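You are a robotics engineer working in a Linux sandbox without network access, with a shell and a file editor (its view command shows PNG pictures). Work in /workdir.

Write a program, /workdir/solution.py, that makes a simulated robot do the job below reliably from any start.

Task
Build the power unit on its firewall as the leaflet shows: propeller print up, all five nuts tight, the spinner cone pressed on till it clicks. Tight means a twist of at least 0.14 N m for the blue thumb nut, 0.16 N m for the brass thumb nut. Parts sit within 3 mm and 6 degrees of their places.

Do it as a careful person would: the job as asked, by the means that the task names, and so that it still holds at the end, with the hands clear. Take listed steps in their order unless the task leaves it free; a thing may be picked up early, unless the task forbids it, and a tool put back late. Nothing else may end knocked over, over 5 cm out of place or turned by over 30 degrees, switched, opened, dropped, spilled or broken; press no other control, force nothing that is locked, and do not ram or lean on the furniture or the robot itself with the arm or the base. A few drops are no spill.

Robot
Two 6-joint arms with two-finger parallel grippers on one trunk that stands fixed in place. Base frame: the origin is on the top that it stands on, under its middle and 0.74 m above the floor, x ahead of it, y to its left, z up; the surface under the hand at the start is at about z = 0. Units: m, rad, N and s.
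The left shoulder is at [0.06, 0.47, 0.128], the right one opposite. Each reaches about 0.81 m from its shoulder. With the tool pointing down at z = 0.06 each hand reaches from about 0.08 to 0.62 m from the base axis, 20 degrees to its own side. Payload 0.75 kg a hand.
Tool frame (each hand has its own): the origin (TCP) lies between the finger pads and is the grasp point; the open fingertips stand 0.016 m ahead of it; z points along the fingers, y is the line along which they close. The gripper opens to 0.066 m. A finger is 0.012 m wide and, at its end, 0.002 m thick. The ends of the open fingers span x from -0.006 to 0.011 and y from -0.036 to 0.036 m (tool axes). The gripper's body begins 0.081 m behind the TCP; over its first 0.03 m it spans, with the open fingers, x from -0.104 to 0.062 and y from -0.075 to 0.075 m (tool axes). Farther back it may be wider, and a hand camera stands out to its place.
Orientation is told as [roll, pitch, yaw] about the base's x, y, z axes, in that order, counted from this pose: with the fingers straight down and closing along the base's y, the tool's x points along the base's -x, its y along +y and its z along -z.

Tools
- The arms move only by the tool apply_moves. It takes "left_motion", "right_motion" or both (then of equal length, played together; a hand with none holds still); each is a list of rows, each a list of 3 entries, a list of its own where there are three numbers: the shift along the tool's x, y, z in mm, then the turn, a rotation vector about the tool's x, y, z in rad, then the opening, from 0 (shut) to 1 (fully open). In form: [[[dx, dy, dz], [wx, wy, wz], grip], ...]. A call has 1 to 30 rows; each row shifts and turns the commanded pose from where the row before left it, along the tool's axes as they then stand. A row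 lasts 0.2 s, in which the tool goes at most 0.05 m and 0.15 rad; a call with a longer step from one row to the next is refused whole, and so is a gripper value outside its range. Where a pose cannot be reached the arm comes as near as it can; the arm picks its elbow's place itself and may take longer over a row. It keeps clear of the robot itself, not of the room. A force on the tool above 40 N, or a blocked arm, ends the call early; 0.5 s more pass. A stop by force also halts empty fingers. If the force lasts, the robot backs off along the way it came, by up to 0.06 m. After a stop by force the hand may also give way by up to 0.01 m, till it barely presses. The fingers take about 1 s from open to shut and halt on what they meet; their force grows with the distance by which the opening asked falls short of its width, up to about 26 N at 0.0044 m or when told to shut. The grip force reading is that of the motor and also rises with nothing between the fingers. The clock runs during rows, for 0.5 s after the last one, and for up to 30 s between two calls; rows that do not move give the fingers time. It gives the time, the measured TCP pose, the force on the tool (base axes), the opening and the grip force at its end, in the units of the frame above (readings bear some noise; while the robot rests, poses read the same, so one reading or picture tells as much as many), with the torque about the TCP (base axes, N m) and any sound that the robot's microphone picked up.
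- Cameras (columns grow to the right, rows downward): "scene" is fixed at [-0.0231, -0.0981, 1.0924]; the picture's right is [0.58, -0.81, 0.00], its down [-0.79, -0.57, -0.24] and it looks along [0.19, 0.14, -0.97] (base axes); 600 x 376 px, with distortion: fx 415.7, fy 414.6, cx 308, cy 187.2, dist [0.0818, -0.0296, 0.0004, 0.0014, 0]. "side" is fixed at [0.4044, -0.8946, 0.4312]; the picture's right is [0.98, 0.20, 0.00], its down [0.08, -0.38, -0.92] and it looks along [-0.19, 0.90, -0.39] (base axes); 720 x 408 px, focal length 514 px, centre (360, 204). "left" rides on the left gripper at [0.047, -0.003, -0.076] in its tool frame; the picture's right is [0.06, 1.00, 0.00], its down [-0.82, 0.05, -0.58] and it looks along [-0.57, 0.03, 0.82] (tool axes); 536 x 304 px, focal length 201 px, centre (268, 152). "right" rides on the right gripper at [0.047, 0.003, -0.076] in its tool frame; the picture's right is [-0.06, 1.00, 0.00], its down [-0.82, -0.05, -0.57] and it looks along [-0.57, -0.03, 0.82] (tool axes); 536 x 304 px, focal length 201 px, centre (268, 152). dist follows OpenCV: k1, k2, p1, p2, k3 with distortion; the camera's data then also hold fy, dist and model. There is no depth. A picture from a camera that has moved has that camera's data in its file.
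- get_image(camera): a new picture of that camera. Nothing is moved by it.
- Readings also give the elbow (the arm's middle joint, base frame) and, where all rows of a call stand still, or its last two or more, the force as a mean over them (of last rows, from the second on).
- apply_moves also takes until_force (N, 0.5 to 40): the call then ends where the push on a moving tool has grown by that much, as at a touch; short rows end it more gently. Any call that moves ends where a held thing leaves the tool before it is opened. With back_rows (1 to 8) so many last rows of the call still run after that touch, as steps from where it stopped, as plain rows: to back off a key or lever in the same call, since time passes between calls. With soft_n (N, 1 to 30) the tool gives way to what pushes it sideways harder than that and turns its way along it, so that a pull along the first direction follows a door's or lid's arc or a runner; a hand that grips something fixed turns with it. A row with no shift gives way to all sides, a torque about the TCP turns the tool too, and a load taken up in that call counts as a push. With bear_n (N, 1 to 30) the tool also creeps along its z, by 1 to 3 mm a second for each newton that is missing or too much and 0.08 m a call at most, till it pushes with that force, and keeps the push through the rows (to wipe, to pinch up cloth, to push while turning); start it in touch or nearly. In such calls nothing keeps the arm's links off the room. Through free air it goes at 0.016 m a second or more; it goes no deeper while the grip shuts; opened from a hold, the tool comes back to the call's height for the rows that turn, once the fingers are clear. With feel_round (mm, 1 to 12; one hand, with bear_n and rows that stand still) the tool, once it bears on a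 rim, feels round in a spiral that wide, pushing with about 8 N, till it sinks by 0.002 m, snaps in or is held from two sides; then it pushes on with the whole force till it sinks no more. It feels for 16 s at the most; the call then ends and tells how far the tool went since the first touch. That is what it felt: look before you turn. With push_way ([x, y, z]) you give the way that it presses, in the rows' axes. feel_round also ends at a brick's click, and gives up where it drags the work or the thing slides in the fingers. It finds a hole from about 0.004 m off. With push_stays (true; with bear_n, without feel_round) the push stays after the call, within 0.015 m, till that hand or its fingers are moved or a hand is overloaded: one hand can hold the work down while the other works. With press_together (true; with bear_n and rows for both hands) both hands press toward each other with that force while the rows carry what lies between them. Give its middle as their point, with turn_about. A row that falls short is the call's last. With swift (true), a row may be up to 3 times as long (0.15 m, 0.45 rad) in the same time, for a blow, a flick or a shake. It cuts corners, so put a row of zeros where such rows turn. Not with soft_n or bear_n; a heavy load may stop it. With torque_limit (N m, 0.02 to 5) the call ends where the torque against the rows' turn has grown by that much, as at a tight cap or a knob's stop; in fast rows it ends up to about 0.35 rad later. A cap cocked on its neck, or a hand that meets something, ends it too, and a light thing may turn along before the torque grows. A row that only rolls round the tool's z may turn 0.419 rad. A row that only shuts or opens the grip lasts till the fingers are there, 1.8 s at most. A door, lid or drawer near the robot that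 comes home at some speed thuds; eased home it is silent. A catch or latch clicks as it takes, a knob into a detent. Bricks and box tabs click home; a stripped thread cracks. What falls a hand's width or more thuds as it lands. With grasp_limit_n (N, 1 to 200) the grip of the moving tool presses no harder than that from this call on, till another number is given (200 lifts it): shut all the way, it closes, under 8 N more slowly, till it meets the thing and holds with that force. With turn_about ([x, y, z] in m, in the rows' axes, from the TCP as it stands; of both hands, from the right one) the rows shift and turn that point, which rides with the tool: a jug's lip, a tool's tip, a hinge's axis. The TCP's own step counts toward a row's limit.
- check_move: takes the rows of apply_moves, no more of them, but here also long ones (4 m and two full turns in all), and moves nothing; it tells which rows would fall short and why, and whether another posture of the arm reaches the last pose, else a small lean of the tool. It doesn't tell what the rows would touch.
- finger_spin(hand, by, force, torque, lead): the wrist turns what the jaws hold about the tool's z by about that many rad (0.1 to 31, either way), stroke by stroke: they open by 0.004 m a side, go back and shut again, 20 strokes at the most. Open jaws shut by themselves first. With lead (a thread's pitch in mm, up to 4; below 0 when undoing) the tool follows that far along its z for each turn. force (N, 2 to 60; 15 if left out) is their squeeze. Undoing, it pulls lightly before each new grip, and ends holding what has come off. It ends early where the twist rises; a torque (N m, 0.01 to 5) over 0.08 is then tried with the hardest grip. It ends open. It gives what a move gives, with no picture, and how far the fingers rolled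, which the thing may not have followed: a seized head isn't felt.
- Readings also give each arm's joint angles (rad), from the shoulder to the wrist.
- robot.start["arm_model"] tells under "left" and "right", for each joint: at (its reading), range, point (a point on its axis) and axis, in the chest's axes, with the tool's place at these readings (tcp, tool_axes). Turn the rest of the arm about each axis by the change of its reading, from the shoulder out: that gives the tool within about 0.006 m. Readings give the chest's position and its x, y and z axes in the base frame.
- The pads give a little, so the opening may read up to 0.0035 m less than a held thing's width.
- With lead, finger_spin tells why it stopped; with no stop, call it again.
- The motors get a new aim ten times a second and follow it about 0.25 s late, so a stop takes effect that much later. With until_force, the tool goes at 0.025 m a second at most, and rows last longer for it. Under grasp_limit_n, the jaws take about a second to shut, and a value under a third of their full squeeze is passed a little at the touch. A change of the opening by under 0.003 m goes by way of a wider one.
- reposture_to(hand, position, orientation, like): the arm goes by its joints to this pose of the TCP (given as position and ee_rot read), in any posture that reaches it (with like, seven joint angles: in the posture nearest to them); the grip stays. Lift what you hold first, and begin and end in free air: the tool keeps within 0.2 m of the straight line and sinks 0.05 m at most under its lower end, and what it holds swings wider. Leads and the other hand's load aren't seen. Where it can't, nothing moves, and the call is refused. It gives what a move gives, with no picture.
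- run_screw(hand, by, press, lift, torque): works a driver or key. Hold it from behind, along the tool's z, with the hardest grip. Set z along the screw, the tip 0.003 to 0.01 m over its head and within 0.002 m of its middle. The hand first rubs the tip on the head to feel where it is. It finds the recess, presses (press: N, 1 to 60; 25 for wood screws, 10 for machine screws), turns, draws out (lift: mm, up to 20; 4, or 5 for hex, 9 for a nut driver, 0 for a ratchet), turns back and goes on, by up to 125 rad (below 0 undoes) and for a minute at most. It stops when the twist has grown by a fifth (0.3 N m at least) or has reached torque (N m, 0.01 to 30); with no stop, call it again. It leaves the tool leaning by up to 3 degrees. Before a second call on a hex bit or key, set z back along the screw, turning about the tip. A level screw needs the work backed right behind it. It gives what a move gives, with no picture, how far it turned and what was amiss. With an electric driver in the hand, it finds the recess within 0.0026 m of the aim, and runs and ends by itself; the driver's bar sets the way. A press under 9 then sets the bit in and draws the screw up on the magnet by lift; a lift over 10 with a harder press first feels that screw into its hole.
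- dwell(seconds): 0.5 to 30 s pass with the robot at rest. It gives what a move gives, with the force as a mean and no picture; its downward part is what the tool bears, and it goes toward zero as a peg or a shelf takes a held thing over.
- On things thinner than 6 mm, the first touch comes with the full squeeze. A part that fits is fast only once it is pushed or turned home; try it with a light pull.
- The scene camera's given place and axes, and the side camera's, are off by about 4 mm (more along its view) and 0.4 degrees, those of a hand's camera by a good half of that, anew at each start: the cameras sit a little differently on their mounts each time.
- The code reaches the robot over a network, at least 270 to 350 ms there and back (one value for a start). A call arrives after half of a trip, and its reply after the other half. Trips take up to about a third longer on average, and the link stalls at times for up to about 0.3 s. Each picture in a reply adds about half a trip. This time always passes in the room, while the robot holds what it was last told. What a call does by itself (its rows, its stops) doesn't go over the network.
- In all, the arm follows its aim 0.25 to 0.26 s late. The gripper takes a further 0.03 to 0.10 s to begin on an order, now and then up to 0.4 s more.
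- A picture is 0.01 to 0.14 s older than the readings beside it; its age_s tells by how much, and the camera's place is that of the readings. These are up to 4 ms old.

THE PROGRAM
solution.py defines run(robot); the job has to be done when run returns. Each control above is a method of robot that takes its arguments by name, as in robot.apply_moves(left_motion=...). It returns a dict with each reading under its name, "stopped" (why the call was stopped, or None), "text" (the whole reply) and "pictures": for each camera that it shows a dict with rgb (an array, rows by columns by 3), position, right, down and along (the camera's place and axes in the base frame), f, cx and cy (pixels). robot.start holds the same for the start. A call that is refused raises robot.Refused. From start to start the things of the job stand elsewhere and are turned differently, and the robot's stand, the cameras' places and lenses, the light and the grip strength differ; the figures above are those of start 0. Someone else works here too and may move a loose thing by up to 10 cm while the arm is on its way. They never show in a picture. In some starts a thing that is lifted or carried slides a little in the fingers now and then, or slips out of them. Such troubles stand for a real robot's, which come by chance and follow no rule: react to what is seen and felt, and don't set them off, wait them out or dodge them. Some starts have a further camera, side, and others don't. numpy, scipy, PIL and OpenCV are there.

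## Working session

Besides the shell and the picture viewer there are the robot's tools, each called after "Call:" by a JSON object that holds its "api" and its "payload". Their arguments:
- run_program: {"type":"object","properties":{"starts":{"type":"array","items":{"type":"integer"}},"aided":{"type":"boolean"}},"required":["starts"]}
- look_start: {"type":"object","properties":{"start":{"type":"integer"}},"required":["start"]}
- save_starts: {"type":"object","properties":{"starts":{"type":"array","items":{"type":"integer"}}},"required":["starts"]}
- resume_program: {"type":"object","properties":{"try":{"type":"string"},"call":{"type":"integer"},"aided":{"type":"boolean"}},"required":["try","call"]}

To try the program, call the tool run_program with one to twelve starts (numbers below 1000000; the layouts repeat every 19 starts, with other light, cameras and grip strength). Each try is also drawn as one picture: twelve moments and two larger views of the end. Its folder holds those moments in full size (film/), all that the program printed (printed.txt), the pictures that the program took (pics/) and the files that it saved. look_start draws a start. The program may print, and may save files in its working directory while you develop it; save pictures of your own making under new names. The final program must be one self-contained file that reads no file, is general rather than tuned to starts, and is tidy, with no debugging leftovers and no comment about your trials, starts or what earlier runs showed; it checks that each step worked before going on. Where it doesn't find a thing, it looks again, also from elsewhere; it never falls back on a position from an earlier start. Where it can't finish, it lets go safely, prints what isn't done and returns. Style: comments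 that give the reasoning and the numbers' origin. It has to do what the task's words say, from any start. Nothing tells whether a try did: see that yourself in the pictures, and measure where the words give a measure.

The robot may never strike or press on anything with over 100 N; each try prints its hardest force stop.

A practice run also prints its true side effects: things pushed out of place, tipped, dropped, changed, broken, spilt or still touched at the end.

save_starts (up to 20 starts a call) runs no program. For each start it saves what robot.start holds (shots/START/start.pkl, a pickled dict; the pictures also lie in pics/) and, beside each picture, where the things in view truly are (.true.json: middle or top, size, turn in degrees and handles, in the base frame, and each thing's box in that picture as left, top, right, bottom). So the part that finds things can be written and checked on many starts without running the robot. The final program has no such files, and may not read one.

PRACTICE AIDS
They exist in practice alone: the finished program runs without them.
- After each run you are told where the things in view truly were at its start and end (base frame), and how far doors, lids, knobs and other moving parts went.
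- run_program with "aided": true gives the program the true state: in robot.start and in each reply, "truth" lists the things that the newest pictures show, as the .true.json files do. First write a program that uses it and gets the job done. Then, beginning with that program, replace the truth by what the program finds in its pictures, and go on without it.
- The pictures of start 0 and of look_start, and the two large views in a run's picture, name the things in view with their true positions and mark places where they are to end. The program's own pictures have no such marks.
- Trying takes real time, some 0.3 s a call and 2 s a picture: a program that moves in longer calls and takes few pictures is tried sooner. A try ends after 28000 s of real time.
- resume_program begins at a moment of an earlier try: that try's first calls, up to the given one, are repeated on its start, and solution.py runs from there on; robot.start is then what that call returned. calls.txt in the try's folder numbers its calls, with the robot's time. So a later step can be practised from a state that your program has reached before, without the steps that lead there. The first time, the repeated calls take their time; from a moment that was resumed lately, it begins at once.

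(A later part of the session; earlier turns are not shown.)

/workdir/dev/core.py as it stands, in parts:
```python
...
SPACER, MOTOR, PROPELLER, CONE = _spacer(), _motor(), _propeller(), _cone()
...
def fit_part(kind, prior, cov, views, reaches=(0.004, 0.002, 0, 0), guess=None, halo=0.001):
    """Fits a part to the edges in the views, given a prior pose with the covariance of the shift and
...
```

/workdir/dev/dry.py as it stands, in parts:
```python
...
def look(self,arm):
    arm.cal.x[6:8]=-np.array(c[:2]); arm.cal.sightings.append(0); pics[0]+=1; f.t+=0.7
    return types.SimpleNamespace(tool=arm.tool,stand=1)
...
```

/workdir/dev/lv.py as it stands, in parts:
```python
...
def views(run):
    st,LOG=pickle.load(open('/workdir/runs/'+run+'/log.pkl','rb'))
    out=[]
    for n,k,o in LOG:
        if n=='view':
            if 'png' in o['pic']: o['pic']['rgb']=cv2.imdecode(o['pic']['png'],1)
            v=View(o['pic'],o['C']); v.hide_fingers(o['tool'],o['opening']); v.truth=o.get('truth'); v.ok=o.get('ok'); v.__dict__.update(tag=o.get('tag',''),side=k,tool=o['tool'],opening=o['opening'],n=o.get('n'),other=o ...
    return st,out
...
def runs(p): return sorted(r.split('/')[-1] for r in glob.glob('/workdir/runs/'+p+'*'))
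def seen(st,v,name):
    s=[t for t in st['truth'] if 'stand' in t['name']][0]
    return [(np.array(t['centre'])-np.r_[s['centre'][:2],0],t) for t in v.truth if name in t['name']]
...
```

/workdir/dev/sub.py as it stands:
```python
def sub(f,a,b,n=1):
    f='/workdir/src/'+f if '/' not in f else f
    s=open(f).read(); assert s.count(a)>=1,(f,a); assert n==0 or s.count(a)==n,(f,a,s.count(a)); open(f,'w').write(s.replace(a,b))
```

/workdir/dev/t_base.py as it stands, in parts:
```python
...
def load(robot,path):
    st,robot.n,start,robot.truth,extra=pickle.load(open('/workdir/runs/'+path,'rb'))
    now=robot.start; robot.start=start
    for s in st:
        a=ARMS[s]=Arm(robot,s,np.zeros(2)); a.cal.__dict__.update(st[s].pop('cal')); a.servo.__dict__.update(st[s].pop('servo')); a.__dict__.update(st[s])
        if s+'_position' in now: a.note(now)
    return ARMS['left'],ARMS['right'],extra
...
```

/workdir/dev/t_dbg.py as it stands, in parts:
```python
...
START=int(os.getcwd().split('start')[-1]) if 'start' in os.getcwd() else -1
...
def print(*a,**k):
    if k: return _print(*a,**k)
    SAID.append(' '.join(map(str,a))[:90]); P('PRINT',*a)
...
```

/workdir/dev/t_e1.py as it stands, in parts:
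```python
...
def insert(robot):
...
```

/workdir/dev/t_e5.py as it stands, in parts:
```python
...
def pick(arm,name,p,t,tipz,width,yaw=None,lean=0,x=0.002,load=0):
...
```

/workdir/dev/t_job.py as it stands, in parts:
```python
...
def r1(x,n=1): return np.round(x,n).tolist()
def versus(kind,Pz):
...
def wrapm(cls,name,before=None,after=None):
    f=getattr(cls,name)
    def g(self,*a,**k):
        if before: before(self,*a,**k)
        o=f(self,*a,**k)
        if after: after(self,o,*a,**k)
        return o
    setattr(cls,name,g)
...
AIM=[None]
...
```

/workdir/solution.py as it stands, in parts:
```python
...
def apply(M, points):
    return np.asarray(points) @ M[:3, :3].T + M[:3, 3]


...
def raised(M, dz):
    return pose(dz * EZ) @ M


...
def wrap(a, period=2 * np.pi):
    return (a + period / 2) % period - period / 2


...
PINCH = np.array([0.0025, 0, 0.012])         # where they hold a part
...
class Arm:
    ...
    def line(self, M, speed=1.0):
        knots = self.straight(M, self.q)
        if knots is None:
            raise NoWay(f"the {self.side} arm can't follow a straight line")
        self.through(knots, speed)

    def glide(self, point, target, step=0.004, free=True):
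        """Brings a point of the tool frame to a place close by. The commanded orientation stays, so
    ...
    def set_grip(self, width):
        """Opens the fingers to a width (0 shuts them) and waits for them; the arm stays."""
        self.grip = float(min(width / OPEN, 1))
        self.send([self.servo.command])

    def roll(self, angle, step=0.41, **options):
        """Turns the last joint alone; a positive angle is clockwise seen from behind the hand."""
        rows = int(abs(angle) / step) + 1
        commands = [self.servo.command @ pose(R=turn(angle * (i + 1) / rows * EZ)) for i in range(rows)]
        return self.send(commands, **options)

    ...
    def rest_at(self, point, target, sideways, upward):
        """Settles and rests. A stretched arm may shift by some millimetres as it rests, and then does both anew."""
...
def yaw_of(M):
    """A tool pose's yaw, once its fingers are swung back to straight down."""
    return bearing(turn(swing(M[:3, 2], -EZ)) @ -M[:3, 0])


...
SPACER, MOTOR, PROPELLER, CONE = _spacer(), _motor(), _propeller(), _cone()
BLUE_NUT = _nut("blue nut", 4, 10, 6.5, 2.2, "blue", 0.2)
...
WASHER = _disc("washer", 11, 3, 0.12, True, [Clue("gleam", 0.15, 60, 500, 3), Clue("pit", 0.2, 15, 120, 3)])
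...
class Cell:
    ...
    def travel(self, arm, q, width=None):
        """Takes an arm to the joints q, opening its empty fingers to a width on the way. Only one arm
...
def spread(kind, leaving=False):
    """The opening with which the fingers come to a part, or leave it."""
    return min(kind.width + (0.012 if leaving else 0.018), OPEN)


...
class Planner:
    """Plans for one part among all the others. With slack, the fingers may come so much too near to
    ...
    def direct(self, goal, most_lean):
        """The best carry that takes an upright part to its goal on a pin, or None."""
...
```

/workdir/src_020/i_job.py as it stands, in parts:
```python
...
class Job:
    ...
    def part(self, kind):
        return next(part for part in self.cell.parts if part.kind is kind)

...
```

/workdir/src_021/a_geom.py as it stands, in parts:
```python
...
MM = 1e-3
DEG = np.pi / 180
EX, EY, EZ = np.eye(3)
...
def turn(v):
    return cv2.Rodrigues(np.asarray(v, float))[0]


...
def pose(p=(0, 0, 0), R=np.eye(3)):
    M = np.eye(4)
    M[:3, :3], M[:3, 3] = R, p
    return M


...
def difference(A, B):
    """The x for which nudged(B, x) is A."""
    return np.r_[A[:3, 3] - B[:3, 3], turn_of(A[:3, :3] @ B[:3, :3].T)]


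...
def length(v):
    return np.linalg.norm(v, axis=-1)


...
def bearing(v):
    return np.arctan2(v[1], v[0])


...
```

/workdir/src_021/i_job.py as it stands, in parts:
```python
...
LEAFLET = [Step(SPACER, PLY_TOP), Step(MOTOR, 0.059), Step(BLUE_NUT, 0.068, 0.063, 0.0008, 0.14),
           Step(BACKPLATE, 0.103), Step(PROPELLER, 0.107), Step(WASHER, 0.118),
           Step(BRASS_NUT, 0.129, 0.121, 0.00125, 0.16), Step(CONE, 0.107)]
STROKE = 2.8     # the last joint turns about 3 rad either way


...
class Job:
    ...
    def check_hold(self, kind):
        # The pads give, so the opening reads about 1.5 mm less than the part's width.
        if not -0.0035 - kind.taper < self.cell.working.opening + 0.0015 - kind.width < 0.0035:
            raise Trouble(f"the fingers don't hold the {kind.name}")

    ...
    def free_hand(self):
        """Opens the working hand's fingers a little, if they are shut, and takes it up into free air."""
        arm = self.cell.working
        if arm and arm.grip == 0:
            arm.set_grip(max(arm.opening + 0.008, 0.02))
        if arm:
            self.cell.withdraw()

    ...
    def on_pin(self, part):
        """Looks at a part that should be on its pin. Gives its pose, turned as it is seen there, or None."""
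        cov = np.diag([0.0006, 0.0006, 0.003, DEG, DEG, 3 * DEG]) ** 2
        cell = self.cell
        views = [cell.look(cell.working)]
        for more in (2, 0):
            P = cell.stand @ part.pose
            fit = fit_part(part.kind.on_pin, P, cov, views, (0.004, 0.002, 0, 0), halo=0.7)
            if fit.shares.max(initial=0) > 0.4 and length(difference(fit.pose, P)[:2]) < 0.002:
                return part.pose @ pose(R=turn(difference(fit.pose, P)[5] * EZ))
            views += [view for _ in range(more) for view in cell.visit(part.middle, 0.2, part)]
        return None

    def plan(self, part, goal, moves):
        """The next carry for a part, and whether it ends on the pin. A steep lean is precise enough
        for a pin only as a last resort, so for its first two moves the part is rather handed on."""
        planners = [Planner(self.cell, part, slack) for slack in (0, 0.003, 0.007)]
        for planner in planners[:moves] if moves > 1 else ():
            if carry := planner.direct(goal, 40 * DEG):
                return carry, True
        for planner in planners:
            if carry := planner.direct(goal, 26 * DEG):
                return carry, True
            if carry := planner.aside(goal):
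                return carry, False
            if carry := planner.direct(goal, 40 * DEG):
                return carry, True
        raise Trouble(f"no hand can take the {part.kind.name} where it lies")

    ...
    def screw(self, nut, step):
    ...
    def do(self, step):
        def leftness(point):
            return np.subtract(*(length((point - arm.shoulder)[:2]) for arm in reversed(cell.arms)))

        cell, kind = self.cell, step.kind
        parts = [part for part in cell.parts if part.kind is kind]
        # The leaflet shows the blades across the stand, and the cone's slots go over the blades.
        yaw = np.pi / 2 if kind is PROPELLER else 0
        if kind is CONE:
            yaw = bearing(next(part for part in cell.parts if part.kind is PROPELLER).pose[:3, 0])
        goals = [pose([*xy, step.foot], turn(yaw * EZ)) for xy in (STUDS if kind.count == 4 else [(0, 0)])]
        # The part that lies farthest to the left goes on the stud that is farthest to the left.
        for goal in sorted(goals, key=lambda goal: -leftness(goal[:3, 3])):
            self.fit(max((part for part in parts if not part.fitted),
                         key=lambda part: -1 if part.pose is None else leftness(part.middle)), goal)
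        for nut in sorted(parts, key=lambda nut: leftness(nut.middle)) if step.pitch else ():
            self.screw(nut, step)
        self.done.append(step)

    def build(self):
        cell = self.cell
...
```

View /workdir/v/lf.png

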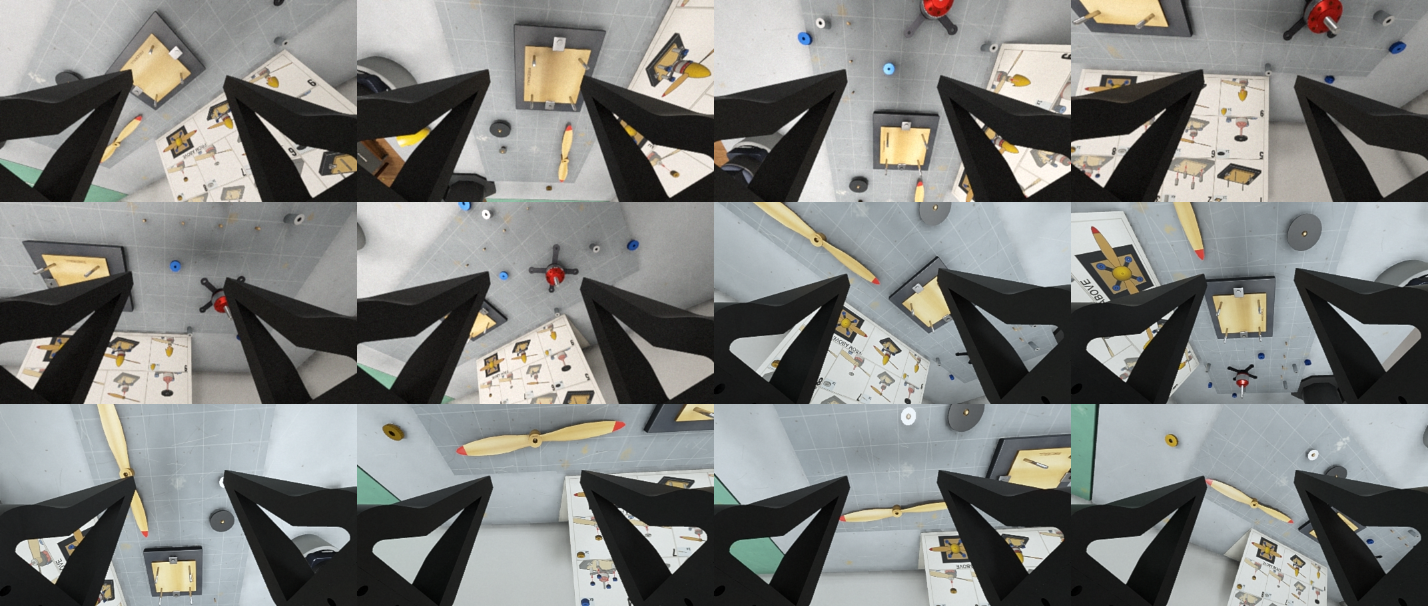

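```bash
cd /workdir && head -20 dev/core.py && cat dev/mk.py dev/sub.py && grep -n "def wrap" -A4 src/a_geom.py && cat > dev/n2.py <<'E'
from lv import *
cov = np.diag([0.0006, 0.0006, 0.003, DEG, DEG, 3 * DEG]) ** 2
for r in runs('020')+runs('018'):
    st,L=pickle.load(open('runs/'+r+'/log.pkl','rb'))
    ns=[(l[2]['kind'],l[2]['n'][0]) for l in L if l[0]=='fit' and l[1]=='on_pin' and l[2]['kind'] in('washer','propeller')]
    _,V=views(r); V={v.n:v for v in V}
    out=[]
    for k,n in ns:
        v=V[n]; t=[t for t in v.truth or [] if 'wooden' in t['name']]; s=[t for t in st['truth'] if 'stand' in t['name']][0]
        res=[]
        for d in (0,5,-5):
            P=pose([0,0,0.107],turn((90+d)*DEG*EZ))
            fit=fit_part(PROPELLER.on_pin,P,cov,[v],(0.004,0.002,0,0),halo=0.7)
            res.append('%.1f/%.2f/%.1f'%(bearing(fit.pose[:3,0])/DEG,fit.shares.max(initial=0),length(difference(fit.pose,P)[:2])/MM))
        out.append('%s %s true %s'%(k[0],' '.join(res),t and (t[0]['yaw']-s['yaw'])%180))
    print(r[-8:],' | '.join(out))
E
timeout 550 python3 dev/n2.py
```

```text
"""Builds the power unit on its firewall, in the leaflet's order: four spacers, the motor, four blue
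nuts, the backplate, the propeller, the washer, the brass nut and the spinner cone.

The arms' readings are millimetres and degrees off, which is more than the parts' play. So all is
measured with the hand cameras against the board's ruling and the firewall, and each picture also
refines a model of the arm. A part is looked at just before it is taken, measured again in the fingers,
felt on to its pin and then looked at there. One that lies on its side or out of reach is first set
upright on a free spot. Nuts are turned till the wrist reads their twist; the cone is pressed till it
is heard to click. A step that fails is tried again from a fresh look.
"""
from collections import namedtuple
from dataclasses import dataclass, replace
from functools import cached_property

import cv2
import numpy as np

# ------------------------------------------------------------------------------------------------
# Geometry. Poses are 4 x 4 matrices. "World" is the stand's frame at the start: the origin lies on the
# table under the middle of the firewall, with the axes along the board's edges (about the base's).
import sys,glob
parts=sorted(glob.glob('/workdir/src/*.py'))
txt=''.join(open(p).read() for p in parts)
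open('/workdir/dev/core.py','w').write(txt)
if len(sys.argv)>1: txt+=''.join(open(a).read() for a in sys.argv[1:])
open('/workdir/solution.py','w').write(txt.rstrip()+'\n')
def sub(f,a,b,n=1):
    f='/workdir/src/'+f if '/' not in f else f
    s=open(f).read(); assert s.count(a)>=1,(f,a); assert n==0 or s.count(a)==n,(f,a,s.count(a)); open(f,'w').write(s.replace(a,b))
74:def wrap(a, period=2 * np.pi):
75-    return (a + period / 2) % period - period / 2
76-
77-
78-def bearing(v):
start115 p 91.2/0.76/0.6 91.2/0.76/0.5 91.1/0.75/0.5 true 1.0 | w 93.1/0.47/0.7 93.2/0.47/0.7 90.0/0.34/0.6 true 2.0
start117 p 90.2/0.59/0.4 90.1/0.57/0.5 89.6/0.56/0.5 true 0.0 | w 91.1/0.57/1.1 91.3/0.57/1.1 90.9/0.57/1.1 true 0.0
start119 p 90.5/0.62/0.7 90.5/0.62/0.6 90.4/0.62/0.7 true 0.0 | w 93.0/0.58/0.9 93.0/0.56/0.9 92.8/0.57/0.9 true 2.0
start120 p 90.5/0.67/0.1 90.5/0.67/0.1 90.4/0.66/0.1 true 0.0 | w 93.0/0.54/0.8 93.1/0.53/0.9 92.8/0.54/0.9 true 2.0
start121 p 90.3/0.74/0.1 90.3/0.74/0.1 90.1/0.73/0.1 true 0.0 | w 90.2/0.49/0.5 91.7/0.47/0.2 89.5/0.53/0.7 true 0.0
start123 p 89.9/0.65/0.4 90.0/0.63/0.3 89.8/0.65/0.4 true 0.0 | w 90.9/0.55/0.2 91.9/0.56/0.4 90.8/0.56/0.2 true 0.0
start124 p 90.3/0.72/0.2 90.3/0.72/0.2 90.2/0.73/0.2 true 0.0 | w 90.9/0.54/0.3 91.1/0.53/0.2 90.7/0.55/0.3 true 0.0
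start128 p 89.8/0.67/0.5 89.9/0.67/0.4 89.9/0.66/0.3 true 0.0 | w 91.0/0.55/0.3 91.1/0.54/0.3 90.8/0.55/0.3 true 0.0
start129 p 89.7/0.61/0.9 89.8/0.62/0.9 88.6/0.60/1.0 true 0.0 | w 89.8/0.62/0.7 89.9/0.62/0.7 89.7/0.63/0.7 true 0.0
start130 p 89.2/0.69/0.3 89.3/0.67/0.4 89.2/0.68/0.3 true 179.0 | w 90.1/0.49/0.1 90.4/0.48/0.1 89.8/0.49/0.2 true 179.0
start134 
start140 p 86.8/0.73/0.2 94.7/0.32/0.2 86.8/0.72/0.2 true 177.0 | w 88.6/0.50/0.5 89.6/0.48/0.4 88.1/0.49/0.7 true 177.0
start100 p 91.3/0.63/0.4 91.4/0.62/0.4 91.2/0.63/0.5 true 1.0 | w 90.7/0.52/1.3 91.6/0.53/1.4 90.6/0.52/1.4 true 1.0
start102 
start103 p 89.6/0.71/0.4 89.7/0.69/0.4 89.7/0.69/0.4 true 179.0 | w 89.6/0.49/0.6 90.6/0.48/0.6 89.5/0.49/0.7 true 179.0
start106 p 89.9/0.67/0.3 90.0/0.67/0.2 89.9/0.65/0.2 true 0.0 | w 89.0/0.46/0.6 90.2/0.48/0.5 88.7/0.49/1.0 true 179.0
start107 p 89.6/0.65/0.2 89.7/0.65/0.3 89.5/0.65/0.3 true 0.0 | w 89.6/0.50/0.3 90.5/0.51/0.3 89.4/0.51/0.4 true 0.0
start108 p 90.0/0.69/0.9 90.1/0.67/0.9 89.8/0.67/0.8 true 0.0 | w 89.6/0.61/1.1 89.8/0.62/1.1 89.4/0.61/1.1 true 0.0
start112 p 90.1/0.61/0.5 90.2/0.61/0.5 90.0/0.61/0.7 true 0.0 | w 90.8/0.57/0.9 91.0/0.46/0.9 90.7/0.57/0.9 true 0.0
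start113 p 89.9/0.64/0.1 89.9/0.63/0.2 89.8/0.63/0.2 true 0.0 | w 89.9/0.49/0.5 90.8/0.50/0.4 89.7/0.50/0.5 true 0.0
_start95 p 90.7/0.63/0.3 90.7/0.63/0.4 90.5/0.63/0.4 true 0.0 | w 90.9/0.54/0.4 91.4/0.47/0.6 90.8/0.54/0.4 true 0.0
_start97 p 89.2/0.60/0.5 89.2/0.59/0.6 89.0/0.59/0.5 true 179.0 | w 89.5/0.54/0.2 89.6/0.47/0.2 89.3/0.54/0.3 true 179.0
_start98 
_start99 p 90.1/0.61/0.3 91.7/0.58/0.5 90.0/0.60/0.4 true 0.0 | w 90.0/0.52/0.4 90.2/0.48/0.6 89.9/0.52/0.3 true 0.0
```

```bash
cd /workdir && python3 - <<'E'
import sys; sys.path.insert(0,'dev')
from sub import sub
sub('i_job.py','''        cell = self.cell
        views = [cell.look(cell.working)]
        for more in (2, 0):
            P = cell.stand @ part.pose
            fit = fit_part(part.kind.on_pin, P, cov, views, (0.004, 0.002, 0, 0), halo=0.7)
            if''','''        cell = self.cell
        # The propeller's long blades are found only from within about 6 degrees.
        turns = [pose(R=turn(angle * DEG * EZ)) for angle in (range(-14, 15, 7) if part.kind is PROPELLER else [0])]
        views = [cell.look(cell.working)]
        for more in (2, 0):
            P = cell.stand @ part.pose
            fit = max((fit_part(part.kind.on_pin, P @ T, cov, views, (0.004, 0.002, 0, 0), halo=0.7) for T in turns),
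                      key=lambda fit: fit.merit)
            if''')
sub('i_job.py','''    def plan(self, part, goal, moves):''','''    def square(self, propeller):
        """Turns the propeller on its shaft till it is seen within 2 degrees of its place. Fingers that
        shift as they let go of it, or of the washer, may rub its hub round."""
        cell = self.cell
        for _ in range(4):
            try:
                if (seen := self.on_pin(propeller)) is None:
                    return
                propeller.pose, error = seen, wrap(bearing(seen[:3, 0]) - BLADES, np.pi)
                goal = seen @ pose(R=turn(-error * EZ))
                if abs(error) < 2 * DEG or not (carry := Planner(cell, propeller).direct(goal, 26 * DEG)):
                    return
                arm, M = carry.arm, cell.stand @ carry.pick.M
                cell.travel(arm, carry.pick.high, spread(PROPELLER))
                arm.line(raised(M, 0.015))
                arm.glide(PINCH, apply(M, PINCH) + 0.005 * EZ)
                arm.rest_at(PINCH, apply(M, PINCH), 0.001, 0.0013)
                arm.set_grip(0)
                self.check_hold(PROPELLER)
                arm.roll(error)
                arm.set_grip(spread(PROPELLER))
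                propeller.pose = goal
            except Trouble as trouble:
                print(f"{trouble}; trying again")
            self.free_hand()

    def plan(self, part, goal, moves):''')
sub('i_job.py','''STROKE = 2.8     # the last joint turns about 3 rad either way
''','''BLADES = np.pi / 2       # the leaflet's view from above shows the blades across the stand
STROKE = 2.8             # the last joint turns about 3 rad either way
''')
sub('i_job.py','''        # The leaflet shows the blades across the stand, and the cone's slots go over the blades.
        yaw = np.pi / 2 if kind is PROPELLER else 0
        if kind is CONE:
            yaw = bearing(next(part for part in cell.parts if part.kind is PROPELLER).pose[:3, 0])
''','''        propeller = next(part for part in cell.parts if part.kind is PROPELLER)
        # The cone's slots go over the blades.
        yaw = bearing(propeller.pose[:3, 0]) if kind is CONE else BLADES if kind is PROPELLER else 0
''')
sub('i_job.py','''            self.screw(nut, step)
        self.done.append(step)''','''            self.screw(nut, step)
        if kind in (PROPELLER, WASHER):
            self.square(propeller)
        self.done.append(step)''')
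E
cat > dev/t_sq.py <<'E'
LEAFLET[:]=[s for s in LEAFLET if s.kind is not BLUE_NUT]
_fitp=Job.fit
def _fit2(self,part,goal):
    if part.kind is PROPELLER: goal=goal@pose(R=turn([5,-5,9,-3.5][START%4]*DEG*EZ))
    return _fitp(self,part,goal)
Job.fit=_fit2
def _sq(s,p): AIM[0]=PINCH,np.array([0,0,0.113]); P('SQUARE')
wrapm(Job,'square',_sq,lambda s,o,p:P('  squared',versus(p.kind,p.pose)))
wrapm(Arm,'set_grip',None,lambda s,o,w:P('     grip %.0f'%(w/MM),r1(apply(s.tool,PINCH)/MM),'yaw %.1f'%(yaw_of(s.tool)/DEG),s.opening) if sys._getframe(2).f_code.co_name=='square' else 0)
E
python3 dev/mk.py && cat dev/dryall.sh && timeout 500 python3 dev/dry.py 7 | tail -8; python3 dev/mk.py dev/t_dbg.py dev/t_job.py dev/t_sq.py; python3 -c "import ast;ast.parse(open('solution.py').read())"
```

```text
cd /workdir; seq 0 18 | xargs -P2 -I{} sh -c 'timeout 280 python3 dev/dry.py {} 2>&1 | tail -4 | cut -c1-170'
The power unit is built.
7 time 1515 calls 688 pics 121 cpu 36 ['space 310', 'motor 365', 'blue  988', 'backp 1038', 'prope 1188', 'washe 1296', 'brass 1463', 'cone 1510']
```

Call:
{"api": "run_program", "payload": {"starts": [140,203,205,134,117,130], "aided": true}}

```text
start 140: the program ran to its end; ended at 870 s after 432 calls; force stops 0; side effects: none; picture: runs/022_start140/film.png
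truly, at the start (base frame, m): motor spacer middle [0.345, 0.224, 0.025], turned 95.0 degrees; motor spacer middle [0.3, 0.233, 0.025], turned 125.0 degrees; motor spacer middle [0.239, -0.027, 0.025], turned 178.0 degrees; motor spacer middle [0.475, -0.032, 0.025], turned 65.0 degrees; electric motor middle [0.455, 0.221, 0.051], turned -68.0 degrees; spinner backplate middle [0.267, -0.11, 0.024], turned -90.0 degrees; wooden propeller middle [0.447, -0.22, 0.028], turned -84.0 degrees; propeller washer middle [0.267, -0.195, 0.024], turned -90.0 degrees; blue thumb nut middle [0.297, 0.428, 0.018], turned 131.0 degrees; blue thumb nut middle [0.214, 0.242, 0.018], turned 173.0 degrees; blue thumb nut middle [0.167, 0.289, 0.006], turned -177.0 degrees; blue thumb nut middle [0.237, 0.163, 0.018], turned 138.0 degrees; brass thumb nut middle [0.361, -0.146, 0.018], turned 15.0 degrees; spinner cone middle [0.248, -0.255, 0.04], turned -151.0 degrees; firewall stand middle [0.377, 0.04, 0.044], turned -90.0 degrees; power unit project board middle [0.357, 0.04, 0.014], turned -90.0 degrees
truly, at the end (base frame, m): motor spacer middle [0.415, 0.077, 0.047], turned 95.0 degrees; motor spacer middle [0.34, 0.077, 0.047], turned 105.0 degrees; motor spacer middle [0.415, 0.003, 0.047], turned -169.0 degrees; motor spacer middle [0.341, 0.003, 0.047], turned 72.0 degrees; electric motor middle [0.377, 0.04, 0.098], turned -90.0 degrees; spinner backplate middle [0.377, 0.041, 0.105], turned -78.0 degrees; wooden propeller middle [0.377, 0.041, 0.113], turned -82.0 degrees; blue thumb nut middle [0.297, 0.428, 0.018], turned 131.0 degrees; blue thumb nut middle [0.214, 0.242, 0.018], turned 173.0 degrees; blue thumb nut middle [0.167, 0.289, 0.006], turned -177.0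 degrees; blue thumb nut middle [0.237, 0.163, 0.018], turned 138.0 degrees; brass thumb nut middle [0.377, 0.04, 0.127], turned 33.0 degrees; spinner cone middle [0.377, 0.041, 0.135], turned 87.0 degrees; white signal plug middle [0.387, -0.742, 0.005], turned -90.0 degrees; white signal lead middle [0.281, -0.77, 0.002]; white signal plug middle [0.387, -0.798, 0.005], turned -90.0 degrees
The power unit is built. ; | t 870

start 203: the program ran to its end; ended at 1026 s after 481 calls; force stops 0; side effects: none; picture: runs/022_start203/film.png
truly, at the start (base frame, m): motor spacer middle [0.211, 0.231, 0.025], turned 46.0 degrees; motor spacer middle [0.405, 0.318, 0.025], turned -166.0 degrees; motor spacer middle [0.52, 0.326, 0.025], turned -96.0 degrees; motor spacer middle [0.377, -0.059, 0.025], turned 95.0 degrees; electric motor middle [0.271, 0.498, 0.051], turned 37.0 degrees; spinner backplate middle [0.267, -0.06, 0.024], turned -90.0 degrees; wooden propeller middle [0.447, -0.17, 0.028], turned -84.0 degrees; propeller washer middle [0.267, -0.145, 0.024], turned -90.0 degrees; blue thumb nut middle [0.183, 0.189, 0.009], turned -86.0 degrees; blue thumb nut middle [0.485, 0.223, 0.018], turned -153.0 degrees; blue thumb nut middle [0.417, 0.404, 0.018], turned -4.0 degrees; blue thumb nut middle [0.532, 0.414, 0.009], turned -168.0 degrees; brass thumb nut middle [0.362, -0.167, 0.018], turned 129.0 degrees; spinner cone middle [0.067, -0.068, 0.019], turned -4.0 degrees; firewall stand middle [0.377, 0.09, 0.044], turned -90.0 degrees; power unit project board middle [0.357, 0.09, 0.014], turned -90.0 degrees
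truly, at the end (base frame, m): motor spacer middle [0.34, 0.053, 0.047], turned 44.0 degrees; motor spacer middle [0.34, 0.127, 0.047], turned 164.0 degrees; motor spacer middle [0.415, 0.127, 0.047], turned 22.0 degrees; motor spacer middle [0.415, 0.053, 0.047], turned 99.0 degrees; electric motor middle [0.377, 0.09, 0.098], turned 0.0 degrees; spinner backplate middle [0.377, 0.09, 0.105], turned -85.0 degrees; wooden propeller middle [0.377, 0.09, 0.113], turned -85.0 degrees; propeller washer middle [0.377, 0.091, 0.12], turned -81.0 degrees; blue thumb nut middle [0.183, 0.189, 0.009], turned -86.0 degrees; blue thumb nut middle [0.485, 0.223, 0.018], turned -153.0 degrees; blue thumb nut middle [0.417, 0.404, 0.018], turned -4.0 degrees; blue thumb nut middle [0.532, 0.414, 0.009], turned -168.0 degrees; brass thumb nut middle [0.377, 0.09, 0.127], turned -167.0 degrees; spinner cone middle [0.377, 0.09, 0.135], turned -91.0 degrees; white signal plug middle [0.387, -0.692, 0.005], turned -90.0 degrees; white signal lead middle [0.281, -0.72, 0.002]
The power unit is built. ; | t 1026

start 205: the program ran to its end; ended at 1073 s after 508 calls; force stops 0; side effects: none; picture: runs/022_start205/film.png
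truly, at the start (base frame, m): motor spacer middle [0.173, 0.214, 0.006], turned 90.0 degrees; motor spacer middle [0.184, 0.353, 0.013], turned -46.0 degrees; motor spacer middle [0.244, 0.382, 0.025], turned -101.0 degrees; motor spacer middle [0.52, 0.124, 0.025], turned -152.0 degrees; electric motor middle [0.479, 0.238, 0.051], turned 7.0 degrees; spinner backplate middle [0.267, -0.06, 0.024], turned -90.0 degrees; wooden propeller middle [0.447, -0.17, 0.028], turned -84.0 degrees; propeller washer middle [0.267, -0.145, 0.024], turned -90.0 degrees; blue thumb nut middle [0.231, 0.419, 0.018], turned 156.0 degrees; blue thumb nut middle [0.307, 0.281, 0.018], turned 94.0 degrees; blue thumb nut middle [0.472, 0.104, 0.018], turned 96.0 degrees; blue thumb nut middle [0.406, 0.371, 0.018], turned -43.0 degrees; brass thumb nut middle [0.352, -0.044, 0.018], turned -176.0 degrees; spinner cone middle [0.362, -0.156, 0.04], turned 168.0 degrees; firewall stand middle [0.377, 0.09, 0.044], turned -90.0 degrees; power unit project board middle [0.357, 0.09, 0.014], turned -90.0 degrees
truly, at the end (base frame, m): motor spacer middle [0.339, 0.053, 0.047], turned 151.0 degrees; motor spacer middle [0.414, 0.127, 0.047], turned -23.0 degrees; motor spacer middle [0.339, 0.127, 0.047], turned -139.0 degrees; motor spacer middle [0.414, 0.053, 0.047], turned -179.0 degrees; electric motor middle [0.377, 0.09, 0.098], turned -1.0 degrees; spinner backplate middle [0.377, 0.09, 0.105], turned -75.0 degrees; wooden propeller middle [0.377, 0.09, 0.113], turned -86.0 degrees; propeller washer middle [0.377, 0.09, 0.12], turned -86.0 degrees; blue thumb nut middle [0.231, 0.419, 0.018], turned 156.0 degrees; blue thumb nut middle [0.307, 0.281, 0.018], turned 94.0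 degrees; blue thumb nut middle [0.472, 0.104, 0.018], turned 96.0 degrees; blue thumb nut middle [0.406, 0.371, 0.018], turned -43.0 degrees; brass thumb nut middle [0.377, 0.09, 0.127], turned 122.0 degrees; spinner cone middle [0.377, 0.09, 0.135], turned 86.0 degrees; white signal plug middle [0.387, -0.692, 0.005], turned -90.0 degrees; white signal lead middle [0.281, -0.72, 0.002]
the spacer is not where it was seen; trying again ; The power unit is built. ; | t 1073

start 134: the program ran to its end; ended at 858 s after 423 calls; force stops 0; side effects: none; picture: runs/022_start134/film.png
truly, at the start (base frame, m): motor spacer middle [0.167, 0.084, 0.013], turned -137.0 degrees; motor spacer middle [0.195, 0.402, 0.025], turned 95.0 degrees; motor spacer middle [0.519, 0.35, 0.025], turned -106.0 degrees; motor spacer middle [0.395, -0.143, 0.025], turned 50.0 degrees; electric motor middle [0.462, 0.259, 0.051], turned 163.0 degrees; spinner backplate middle [0.267, -0.11, 0.024], turned -90.0 degrees; wooden propeller middle [0.447, -0.22, 0.028], turned -84.0 degrees; propeller washer middle [0.267, -0.195, 0.024], turned -90.0 degrees; blue thumb nut middle [0.309, 0.296, 0.018], turned -145.0 degrees; blue thumb nut middle [0.491, 0.422, 0.018], turned 153.0 degrees; blue thumb nut middle [0.257, 0.21, 0.018], turned 113.0 degrees; blue thumb nut middle [0.248, 0.296, 0.018], turned -20.0 degrees; brass thumb nut middle [0.383, -0.399, 0.018], turned -74.0 degrees; spinner cone middle [0.167, -0.218, 0.028], turned -2.0 degrees; firewall stand middle [0.377, 0.04, 0.044], turned -90.0 degrees; power unit project board middle [0.357, 0.04, 0.014], turned -90.0 degrees
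truly, at the end (base frame, m): motor spacer middle [0.34, 0.003, 0.047], turned -117.0 degrees; motor spacer middle [0.414, 0.078, 0.047], turned -169.0 degrees; motor spacer middle [0.414, 0.003, 0.047], turned 54.0 degrees; electric motor middle [0.377, 0.04, 0.098], turned 180.0 degrees; spinner backplate middle [0.376, 0.04, 0.105], turned -64.0 degrees; wooden propeller middle [0.377, 0.04, 0.113], turned 101.0 degrees; propeller washer middle [0.377, 0.04, 0.12], turned -7.0 degrees; blue thumb nut middle [0.309, 0.296, 0.018], turned -145.0 degrees; blue thumb nut middle [0.491, 0.422, 0.018], turned 153.0 degrees; blue thumb nut middle [0.257, 0.21, 0.018], turned 113.0 degrees; blue thumb nut middle [0.248, 0.296, 0.018], turned -20.0 degrees; brass thumb nut middle [0.377, 0.04, 0.127], turned 66.0 degrees; spinner cone middle [0.376, 0.04, 0.135], turned 91.0 degrees; white signal plug middle [0.387, -0.742, 0.005], turned -90.0 degrees; white signal lead middle [0.281, -0.77, 0.002]; white signal plug middle [0.387, -0.798, 0.005], turned -90.0 degrees
The power unit is built. ; | t 858

start 117: the program ran to its end; ended at 804 s after 394 calls; force stops 0; side effects: none; picture: runs/022_start117/film.png
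truly, at the start (base frame, m): motor spacer middle [0.146, 0.159, 0.025], turned -66.0 degrees; motor spacer middle [0.297, 0.387, 0.025], turned -163.0 degrees; motor spacer middle [0.167, 0.265, 0.025], turned 176.0 degrees; motor spacer middle [0.428, 0.323, 0.025], turned -157.0 degrees; electric motor middle [0.177, -0.007, 0.051], turned 11.0 degrees; spinner backplate middle [0.217, -0.16, 0.024], turned -90.0 degrees; wooden propeller middle [0.397, -0.27, 0.028], turned -84.0 degrees; propeller washer middle [0.217, -0.245, 0.024], turned -90.0 degrees; blue thumb nut middle [0.356, 0.124, 0.018], turned -73.0 degrees; blue thumb nut middle [0.274, 0.184, 0.018], turned 8.0 degrees; blue thumb nut middle [0.232, 0.357, 0.018], turned -74.0 degrees; blue thumb nut middle [0.467, 0.175, 0.018], turned -70.0 degrees; brass thumb nut middle [0.262, -0.269, 0.018], turned 96.0 degrees; spinner cone middle [0.217, -0.426, 0.04], turned -127.0 degrees; firewall stand middle [0.327, -0.01, 0.044], turned -90.0 degrees; power unit project board middle [0.307, -0.01, 0.014], turned -90.0 degrees
truly, at the end (base frame, m): motor spacer middle [0.29, -0.047, 0.047], turned -59.0 degrees; motor spacer middle [0.29, 0.027, 0.047], turned 155.0 degrees; motor spacer middle [0.364, 0.027, 0.047], turned 176.0 degrees; motor spacer middle [0.364, -0.047, 0.047], turned 160.0 degrees; electric motor middle [0.327, -0.01, 0.098], turned -1.0 degrees; spinner backplate middle [0.328, -0.01, 0.105], turned -91.0 degrees; wooden propeller middle [0.327, -0.01, 0.113], turned -87.0 degrees; propeller washer middle [0.327, -0.01, 0.12], turned -70.0 degrees; blue thumb nut middle [0.356, 0.124, 0.018], turned -73.0 degrees; blue thumb nut middle [0.274, 0.184, 0.018], turned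 8.0 degrees; blue thumb nut middle [0.232, 0.357, 0.018], turned -74.0 degrees; blue thumb nut middle [0.467, 0.175, 0.018], turned -70.0 degrees; brass thumb nut middle [0.327, -0.01, 0.127], turned 116.0 degrees; spinner cone middle [0.328, -0.01, 0.135], turned 91.0 degrees; white signal plug middle [0.337, -0.792, 0.005], turned -90.0 degrees
The power unit is built. ; | t 804

start 130: the program ran to its end; ended at 962 s after 472 calls; force stops 0; side effects: none; picture: runs/022_start130/film.png
truly, at the start (base frame, m): motor spacer middle [0.12, 0.104, 0.013], turned -90.0 degrees; motor spacer middle [0.311, 0.427, 0.025], turned -114.0 degrees; motor spacer middle [0.132, -0.032, 0.013], turned 9.0 degrees; motor spacer middle [0.131, -0.212, 0.013], turned -128.0 degrees; electric motor middle [0.463, 0.272, 0.051], turned 170.0 degrees; spinner backplate middle [0.217, -0.16, 0.024], turned -90.0 degrees; wooden propeller middle [0.397, -0.27, 0.028], turned -84.0 degrees; propeller washer middle [0.217, -0.245, 0.024], turned -90.0 degrees; blue thumb nut middle [0.483, 0.393, 0.006], turned -177.0 degrees; blue thumb nut middle [0.175, 0.255, 0.018], turned 84.0 degrees; blue thumb nut middle [0.255, 0.268, 0.018], turned -107.0 degrees; blue thumb nut middle [0.196, 0.186, 0.018], turned -130.0 degrees; brass thumb nut middle [0.322, -0.215, 0.018], turned 140.0 degrees; spinner cone middle [0.382, -0.571, 0.019], turned 104.0 degrees; firewall stand middle [0.327, -0.01, 0.044], turned -90.0 degrees; power unit project board middle [0.307, -0.01, 0.014], turned -90.0 degrees
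truly, at the end (base frame, m): motor spacer middle [0.365, 0.027, 0.047], turned -58.0 degrees; motor spacer middle [0.29, 0.027, 0.047], turned -172.0 degrees; motor spacer middle [0.365, -0.047, 0.047], turned 75.0 degrees; motor spacer middle [0.29, -0.047, 0.047], turned -73.0 degrees; electric motor middle [0.327, -0.01, 0.098], turned 179.0 degrees; spinner backplate middle [0.327, -0.009, 0.105], turned -95.0 degrees; wooden propeller middle [0.327, -0.009, 0.113], turned -81.0 degrees; propeller washer middle [0.327, -0.009, 0.12], turned -76.0 degrees; blue thumb nut middle [0.175, 0.255, 0.018], turned 84.0 degrees; blue thumb nut middle [0.255, 0.268, 0.018], turned -107.0 degrees; blue thumb nut middle [0.196, 0.186, 0.018], turned -130.0 degrees; brass thumb nut middle [0.327, -0.01, 0.127], turned -164.0 degrees; spinner cone middle [0.327, -0.009, 0.135], turned 89.0 degrees; white signal plug middle [0.337, -0.792, 0.005], turned -90.0 degrees; white signal lead middle [0.231, -0.82, 0.002]
The power unit is built. ; | t 962
```

```bash
cd /workdir; for s in 140 134 130; do echo == $s; awk '/STEP propeller/,/END/' runs/022_start$s/out.txt | grep -E "STEP|SQUARE|squared|on_pin at|grip |state|PRINT|tighten|SCREW|plan" | cut -c1-170; done
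```

```text
== 140
221 458 30 STEP propeller
226 476 31   plan ASIDE right cost 0.8 lean 0/0 goal [-300.0, -175.0, 0.0] tilt 0 q [1.54, 0.0, 1.94, -0.01, 1.17, 0.0]
244 518 33   plan direct left cost 1.7 lean 12/12 goal [0.0, 0.0, 107.0] tilt 0 q [0.9, 0.53, 1.02, 0.08, 1.43, -0.62]
263 559 34   on_pin at [0.0, 0.0, 112.5] tilt 0.0 yaw 94.0 ERR [-1.0, 0.0, -0.5] true tilt 0 dyaw 0.0 
263 559 34 SQUARE
264 559 34   on_pin at [0.0, 0.0, 112.5] tilt 0.0 yaw 94.0 ERR [-1.0, 0.0, -0.5] true tilt 0 dyaw -0.0 
274 574 34      grip 0 [0.7, -1.0, 113.5] yaw -86.2 0.0206
276 577 34      grip 40 [-0.2, 0.3, 113.7] yaw -90.2 0.0399
278 579 35   on_pin at [0.0, 0.0, 112.5] tilt 0.0 yaw 90.3 ERR [0.0, 0.0, -0.5] true tilt 0 dyaw -0.7 
278 579 35   squared at [0.0, 0.0, 112.5] tilt 0.0 yaw 90.3 ERR [0.0, 0.0, -0.5] true tilt 0 dyaw -0.7
278 579 35    state propeller at [0.0, 0.0, 112.5] tilt 0.0 yaw 90.3 ERR [0.0, 0.0, -0.5] true tilt 0 dyaw -0.7
278 579 35 STEP washer
283 593 38   plan direct right cost 1.9 lean 18/18 goal [0.0, 0.0, 118.0] tilt 0 q [1.03, 0.7, 0.75, -0.0, 1.36, 0.01]
304 633 38   on_pin at [0.0, 0.0, 119.5] tilt 0.0 ERR [0.0, 0.0, -0.5] true tilt 0 
304 633 38 SQUARE
305 633 38   on_pin at [0.0, 0.0, 112.5] tilt 0.0 yaw 88.2 ERR [-1.0, 1.0, -0.5] true tilt 0 dyaw -1.8 
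305 633 38   squared at [0.0, 0.0, 112.5] tilt 0.0 yaw 88.2 ERR [-1.0, 1.0, -0.5] true tilt 0 dyaw -1.8
305 633 38    state propeller at [0.0, 0.0, 112.5] tilt 0.0 yaw 88.2 ERR [-1.0, 1.0, -0.5] true tilt 0 dyaw -1.8
305 633 38 STEP brass nut
309 642 40   plan direct right cost 1.7 lean 18/18 goal [0.0, 0.0, 129.0] tilt 0 q [1.03, 0.7, 0.72, -0.0, 1.38, 0.01]
328 678 41   on_pin at [0.0, 0.0, 134.8] tilt 0.0 ERR [0.0, 0.0, -0.2] true tilt 0 
328 678 41 SCREW brass nut [0.0, 0.0, 129.0]
341 702 41     regrip z 129.00 off [0.4, -0.5, 0.2] 0.0231
347 715 41     regrip z 127.89 off [0.4, 0.4, -0.6] 0.0234
355 729 41     regrip z 126.78 off [0.2, -0.3, 1.1] 0.0234
362 742 41     regrip z 125.67 off [-0.1, 0.9, 1.2] 0.0231
371 758 41     regrip z 124.56 off [0.7, -0.6, 0.9] 0.0231
381 775 41     regrip z 123.45 off [0.0, 1.0, 0.4] 0.0227
389 790 41     regrip z 122.34 off [-0.4, 0.6, -0.5] 0.0231
399 804 41     regrip z 121.52 off [-0.4, -0.0, -2.2] 0.0227
402 808 42   tighten True
405 811 42    state propeller at [0.0, 0.0, 112.5] tilt 0.0 yaw 88.2 ERR [0.0, 0.0, -0.5] true tilt 0 dyaw -9.8
405 811 42 STEP cone
410 825 42   plan direct right cost 2.2 lean 24/24 goal [0.0, 0.0, 107.0] tilt 0 q [0.94, 0.63, 0.86, 0.23, 1.28, 2.56]
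431 864 43   on_pin at [0.0, 0.0, 134.0] tilt 0.0 yaw -91.7 ERR [0.0, -1.0, -1.0] true tilt 0 dyaw 1.3 
431 864 43    state propeller at [0.0, 0.0, 112.5] tilt 0.0 yaw 88.2 ERR [0.0, -1.0, -0.5] true tilt 0 dyaw -9.8
432 870 43 PRINT The power unit is built.
== 134
213 450 31 STEP propeller
218 467 32   plan direct right cost 2.4 lean 24/24 goal [0.0, 0.0, 107.0] tilt 0 q [0.91, 0.65, 0.84, 0.35, 1.28, 2.28]
242 514 33   on_pin at [0.0, 0.0, 112.5] tilt 0.0 yaw -82.8 ERR [-1.0, -1.0, -0.5] true tilt 0 dyaw 0.2 
242 514 33 SQUARE
243 514 33   on_pin at [0.0, 0.0, 112.5] tilt 0.0 yaw -82.9 ERR [-1.0, -1.0, -0.5] true tilt 0 dyaw 0.1 
250 530 33      grip 0 [-0.2, 1.0, 112.1] yaw -82.9 0.0208
252 533 33      grip 40 [-0.0, 1.6, 112.2] yaw -89.9 0.0399
254 534 33   on_pin at [0.0, 0.0, 112.5] tilt 0.0 yaw -89.7 ERR [1.0, -1.0, -0.5] true tilt 0 dyaw 0.3 
254 534 33   squared at [0.0, 0.0, 112.5] tilt 0.0 yaw -89.7 ERR [1.0, -1.0, -0.5] true tilt 0 dyaw 0.3
254 534 33    state propeller at [0.0, 0.0, 112.5] tilt 0.0 yaw -89.7 ERR [1.0, -1.0, -0.5] true tilt 0 dyaw 0.3
254 534 33 STEP washer
259 548 36   plan direct right cost 1.7 lean 18/18 goal [0.0, 0.0, 118.0] tilt 0 q [1.01, 0.66, 0.8, 0.05, 1.29, -0.06]
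281 585 36   on_pin at [0.0, 0.0, 119.5] tilt 0.0 ERR [1.0, -1.0, -0.5] true tilt 0 
281 585 36 SQUARE
282 585 37   on_pin at [0.0, 0.0, 112.5] tilt 0.0 yaw -90.6 ERR [0.0, -1.0, -0.5] true tilt 0 dyaw -1.6 
282 585 37   squared at [0.0, 0.0, 112.5] tilt 0.0 yaw -90.6 ERR [0.0, -1.0, -0.5] true tilt 0 dyaw -1.6
282 585 37    state propeller at [0.0, 0.0, 112.5] tilt 0.0 yaw -90.6 ERR [0.0, -1.0, -0.5] true tilt 0 dyaw -1.6
282 585 37 STEP brass nut
286 596 40   plan direct right cost 1.7 lean 18/18 goal [0.0, 0.0, 129.0] tilt 0 q [1.01, 0.67, 0.77, 0.05, 1.31, -0.06]
306 635 41   on_pin at [0.0, 0.0, 134.8] tilt 0.0 ERR [0.0, 0.0, -0.2] true tilt 0 
306 635 41 SCREW brass nut [0.0, 0.0, 129.0]
319 659 41     regrip z 129.00 off [-0.4, 0.9, 0.2] 0.0236
328 674 41     regrip z 127.89 off [-0.2, -0.6, 1.1] 0.0231
338 691 41     regrip z 126.78 off [-0.3, -0.0, 0.2] 0.0229
345 704 41     regrip z 125.67 off [-0.4, -0.4, 1.3] 0.0231
354 719 41     regrip z 124.56 off [-0.5, -0.1, -0.3] 0.0231
360 731 41     regrip z 123.44 off [0.5, -0.3, -0.3] 0.0231
369 746 41     regrip z 122.33 off [0.2, 0.2, -0.8] 0.0234
377 758 41     regrip z 121.52 off [0.0, 0.1, 1.4] 0.0232
385 768 41   tighten True
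388 771 41    state propeller at [0.0, 0.0, 112.5] tilt 0.0 yaw -90.6 ERR [0.0, 0.0, -0.5] true tilt 0 dyaw -12.6
388 771 41 STEP cone
400 806 44   plan direct right cost 2.2 lean 24/24 goal [0.0, 0.0, 107.0] tilt 0 q [0.94, 0.62, 0.85, 0.29, 1.25, -0.66]
422 852 44   on_pin at [0.0, 0.0, 134.0] tilt 0.0 yaw 90.0 ERR [1.0, 0.0, -1.0] true tilt 0 dyaw -1.0 
422 852 44    state propeller at [0.0, 0.0, 112.5] tilt 0.0 yaw -90.6 ERR [0.0, 0.0, -0.5] true tilt 0 dyaw -11.6
423 858 44 PRINT The power unit is built.
== 130
240 530 32 STEP propeller
245 546 33   plan direct right cost 0.7 lean 6/6 goal [0.0, 0.0, 107.0] tilt 0 q [1.03, 0.63, 0.83, 0.01, 1.62, -0.67]
268 589 34   on_pin at [0.0, 0.0, 112.5] tilt 0.0 yaw 98.4 ERR [0.0, 0.0, -0.5] true tilt 0 dyaw 0.4 
268 589 34 SQUARE
269 589 34   on_pin at [0.0, 0.0, 112.5] tilt 0.0 yaw 98.4 ERR [0.0, 0.0, -0.5] true tilt 0 dyaw 0.4 
278 603 34      grip 0 [0.7, 0.7, 114.4] yaw 98.3 0.021
280 606 34      grip 40 [0.3, 0.4, 114.6] yaw 89.9 0.04
282 607 34   on_pin at [0.0, 0.0, 112.5] tilt 0.0 yaw 90.3 ERR [-1.0, 0.0, -0.5] true tilt 0 dyaw 0.3 
282 607 34   squared at [0.0, 0.0, 112.5] tilt 0.0 yaw 90.3 ERR [-1.0, 0.0, -0.5] true tilt 0 dyaw 0.3
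282 607 34    state propeller at [0.0, 0.0, 112.5] tilt 0.0 yaw 90.3 ERR [-1.0, 0.0, -0.5] true tilt 0 dyaw 0.3
282 607 34 STEP washer
286 617 36   plan direct right cost 0.7 lean 6/6 goal [0.0, 0.0, 118.0] tilt 0 q [1.06, 0.6, 0.89, -0.06, 1.56, 0.03]
311 660 37   on_pin at [0.0, 0.0, 119.5] tilt 0.0 ERR [0.0, 0.0, -0.5] true tilt 0 
311 660 37 SQUARE
312 660 37   on_pin at [0.0, 0.0, 112.5] tilt 0.0 yaw 91.3 ERR [-1.0, 0.0, -0.5] true tilt 0 dyaw 1.3 
312 660 37   squared at [0.0, 0.0, 112.5] tilt 0.0 yaw 91.3 ERR [-1.0, 0.0, -0.5] true tilt 0 dyaw 1.3
312 660 37    state propeller at [0.0, 0.0, 112.5] tilt 0.0 yaw 91.3 ERR [-1.0, 0.0, -0.5] true tilt 0 dyaw 1.3
312 660 37 STEP brass nut
316 670 39   plan direct right cost 0.5 lean 6/6 goal [0.0, 0.0, 129.0] tilt 0 q [1.06, 0.61, 0.86, -0.06, 1.59, 0.03]
333 701 39   on_pin at [0.0, 0.0, 134.8] tilt 0.0 ERR [0.0, 0.0, -0.2] true tilt 0 
333 701 39 SCREW brass nut [0.0, 0.0, 129.0]
345 719 40     regrip z 129.00 off [0.5, 0.2, -0.2] 0.0232
353 733 40     regrip z 127.89 off [0.0, 0.1, -0.5] 0.0234
360 747 40     regrip z 126.78 off [0.1, 0.2, -1.0] 0.0236
367 760 40     regrip z 125.67 off [0.1, 0.3, 1.4] 0.0236
375 775 40     regrip z 124.56 off [-0.4, -0.1, 0.3] 0.0234
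383 790 40     regrip z 123.45 off [0.2, 0.4, 0.7] 0.0232
390 803 40     regrip z 122.33 off [0.5, 0.6, 0.6] 0.0231
400 822 40     regrip z 121.26 off [0.8, 0.8, 1.6] 0.0232
412 843 40     regrip z 121.00 off [0.4, 0.1, -0.0] 0.0234
424 858 40   tighten True
427 861 40    state propeller at [0.0, 0.0, 112.5] tilt 0.0 yaw 91.3 ERR [0.0, 0.0, -0.5] true tilt 0 dyaw -7.7
427 861 40 STEP cone
431 872 41   plan ASIDE right cost 4.9 lean 45/60 goal [52.9, -405.0, 16.7] tilt 12 q [-0.21, 0.38, 1.73, 0.66, 1.84, -2.4]
452 919 42   plan direct right cost 0.7 lean 6/6 goal [0.0, 0.0, 107.0] tilt 0 q [1.04, 0.63, 0.8, -0.0, 1.64, -0.53]
471 957 43   on_pin at [0.0, 0.0, 134.0] tilt 0.0 yaw -88.7 ERR [0.0, -1.0, -1.0] true tilt 0 dyaw 2.3 
471 957 43    state propeller at [0.0, 0.0, 112.5] tilt 0.0 yaw 91.3 ERR [0.0, -1.0, -0.5] true tilt 0 dyaw -7.7
472 962 43 PRINT The power unit is built.
```

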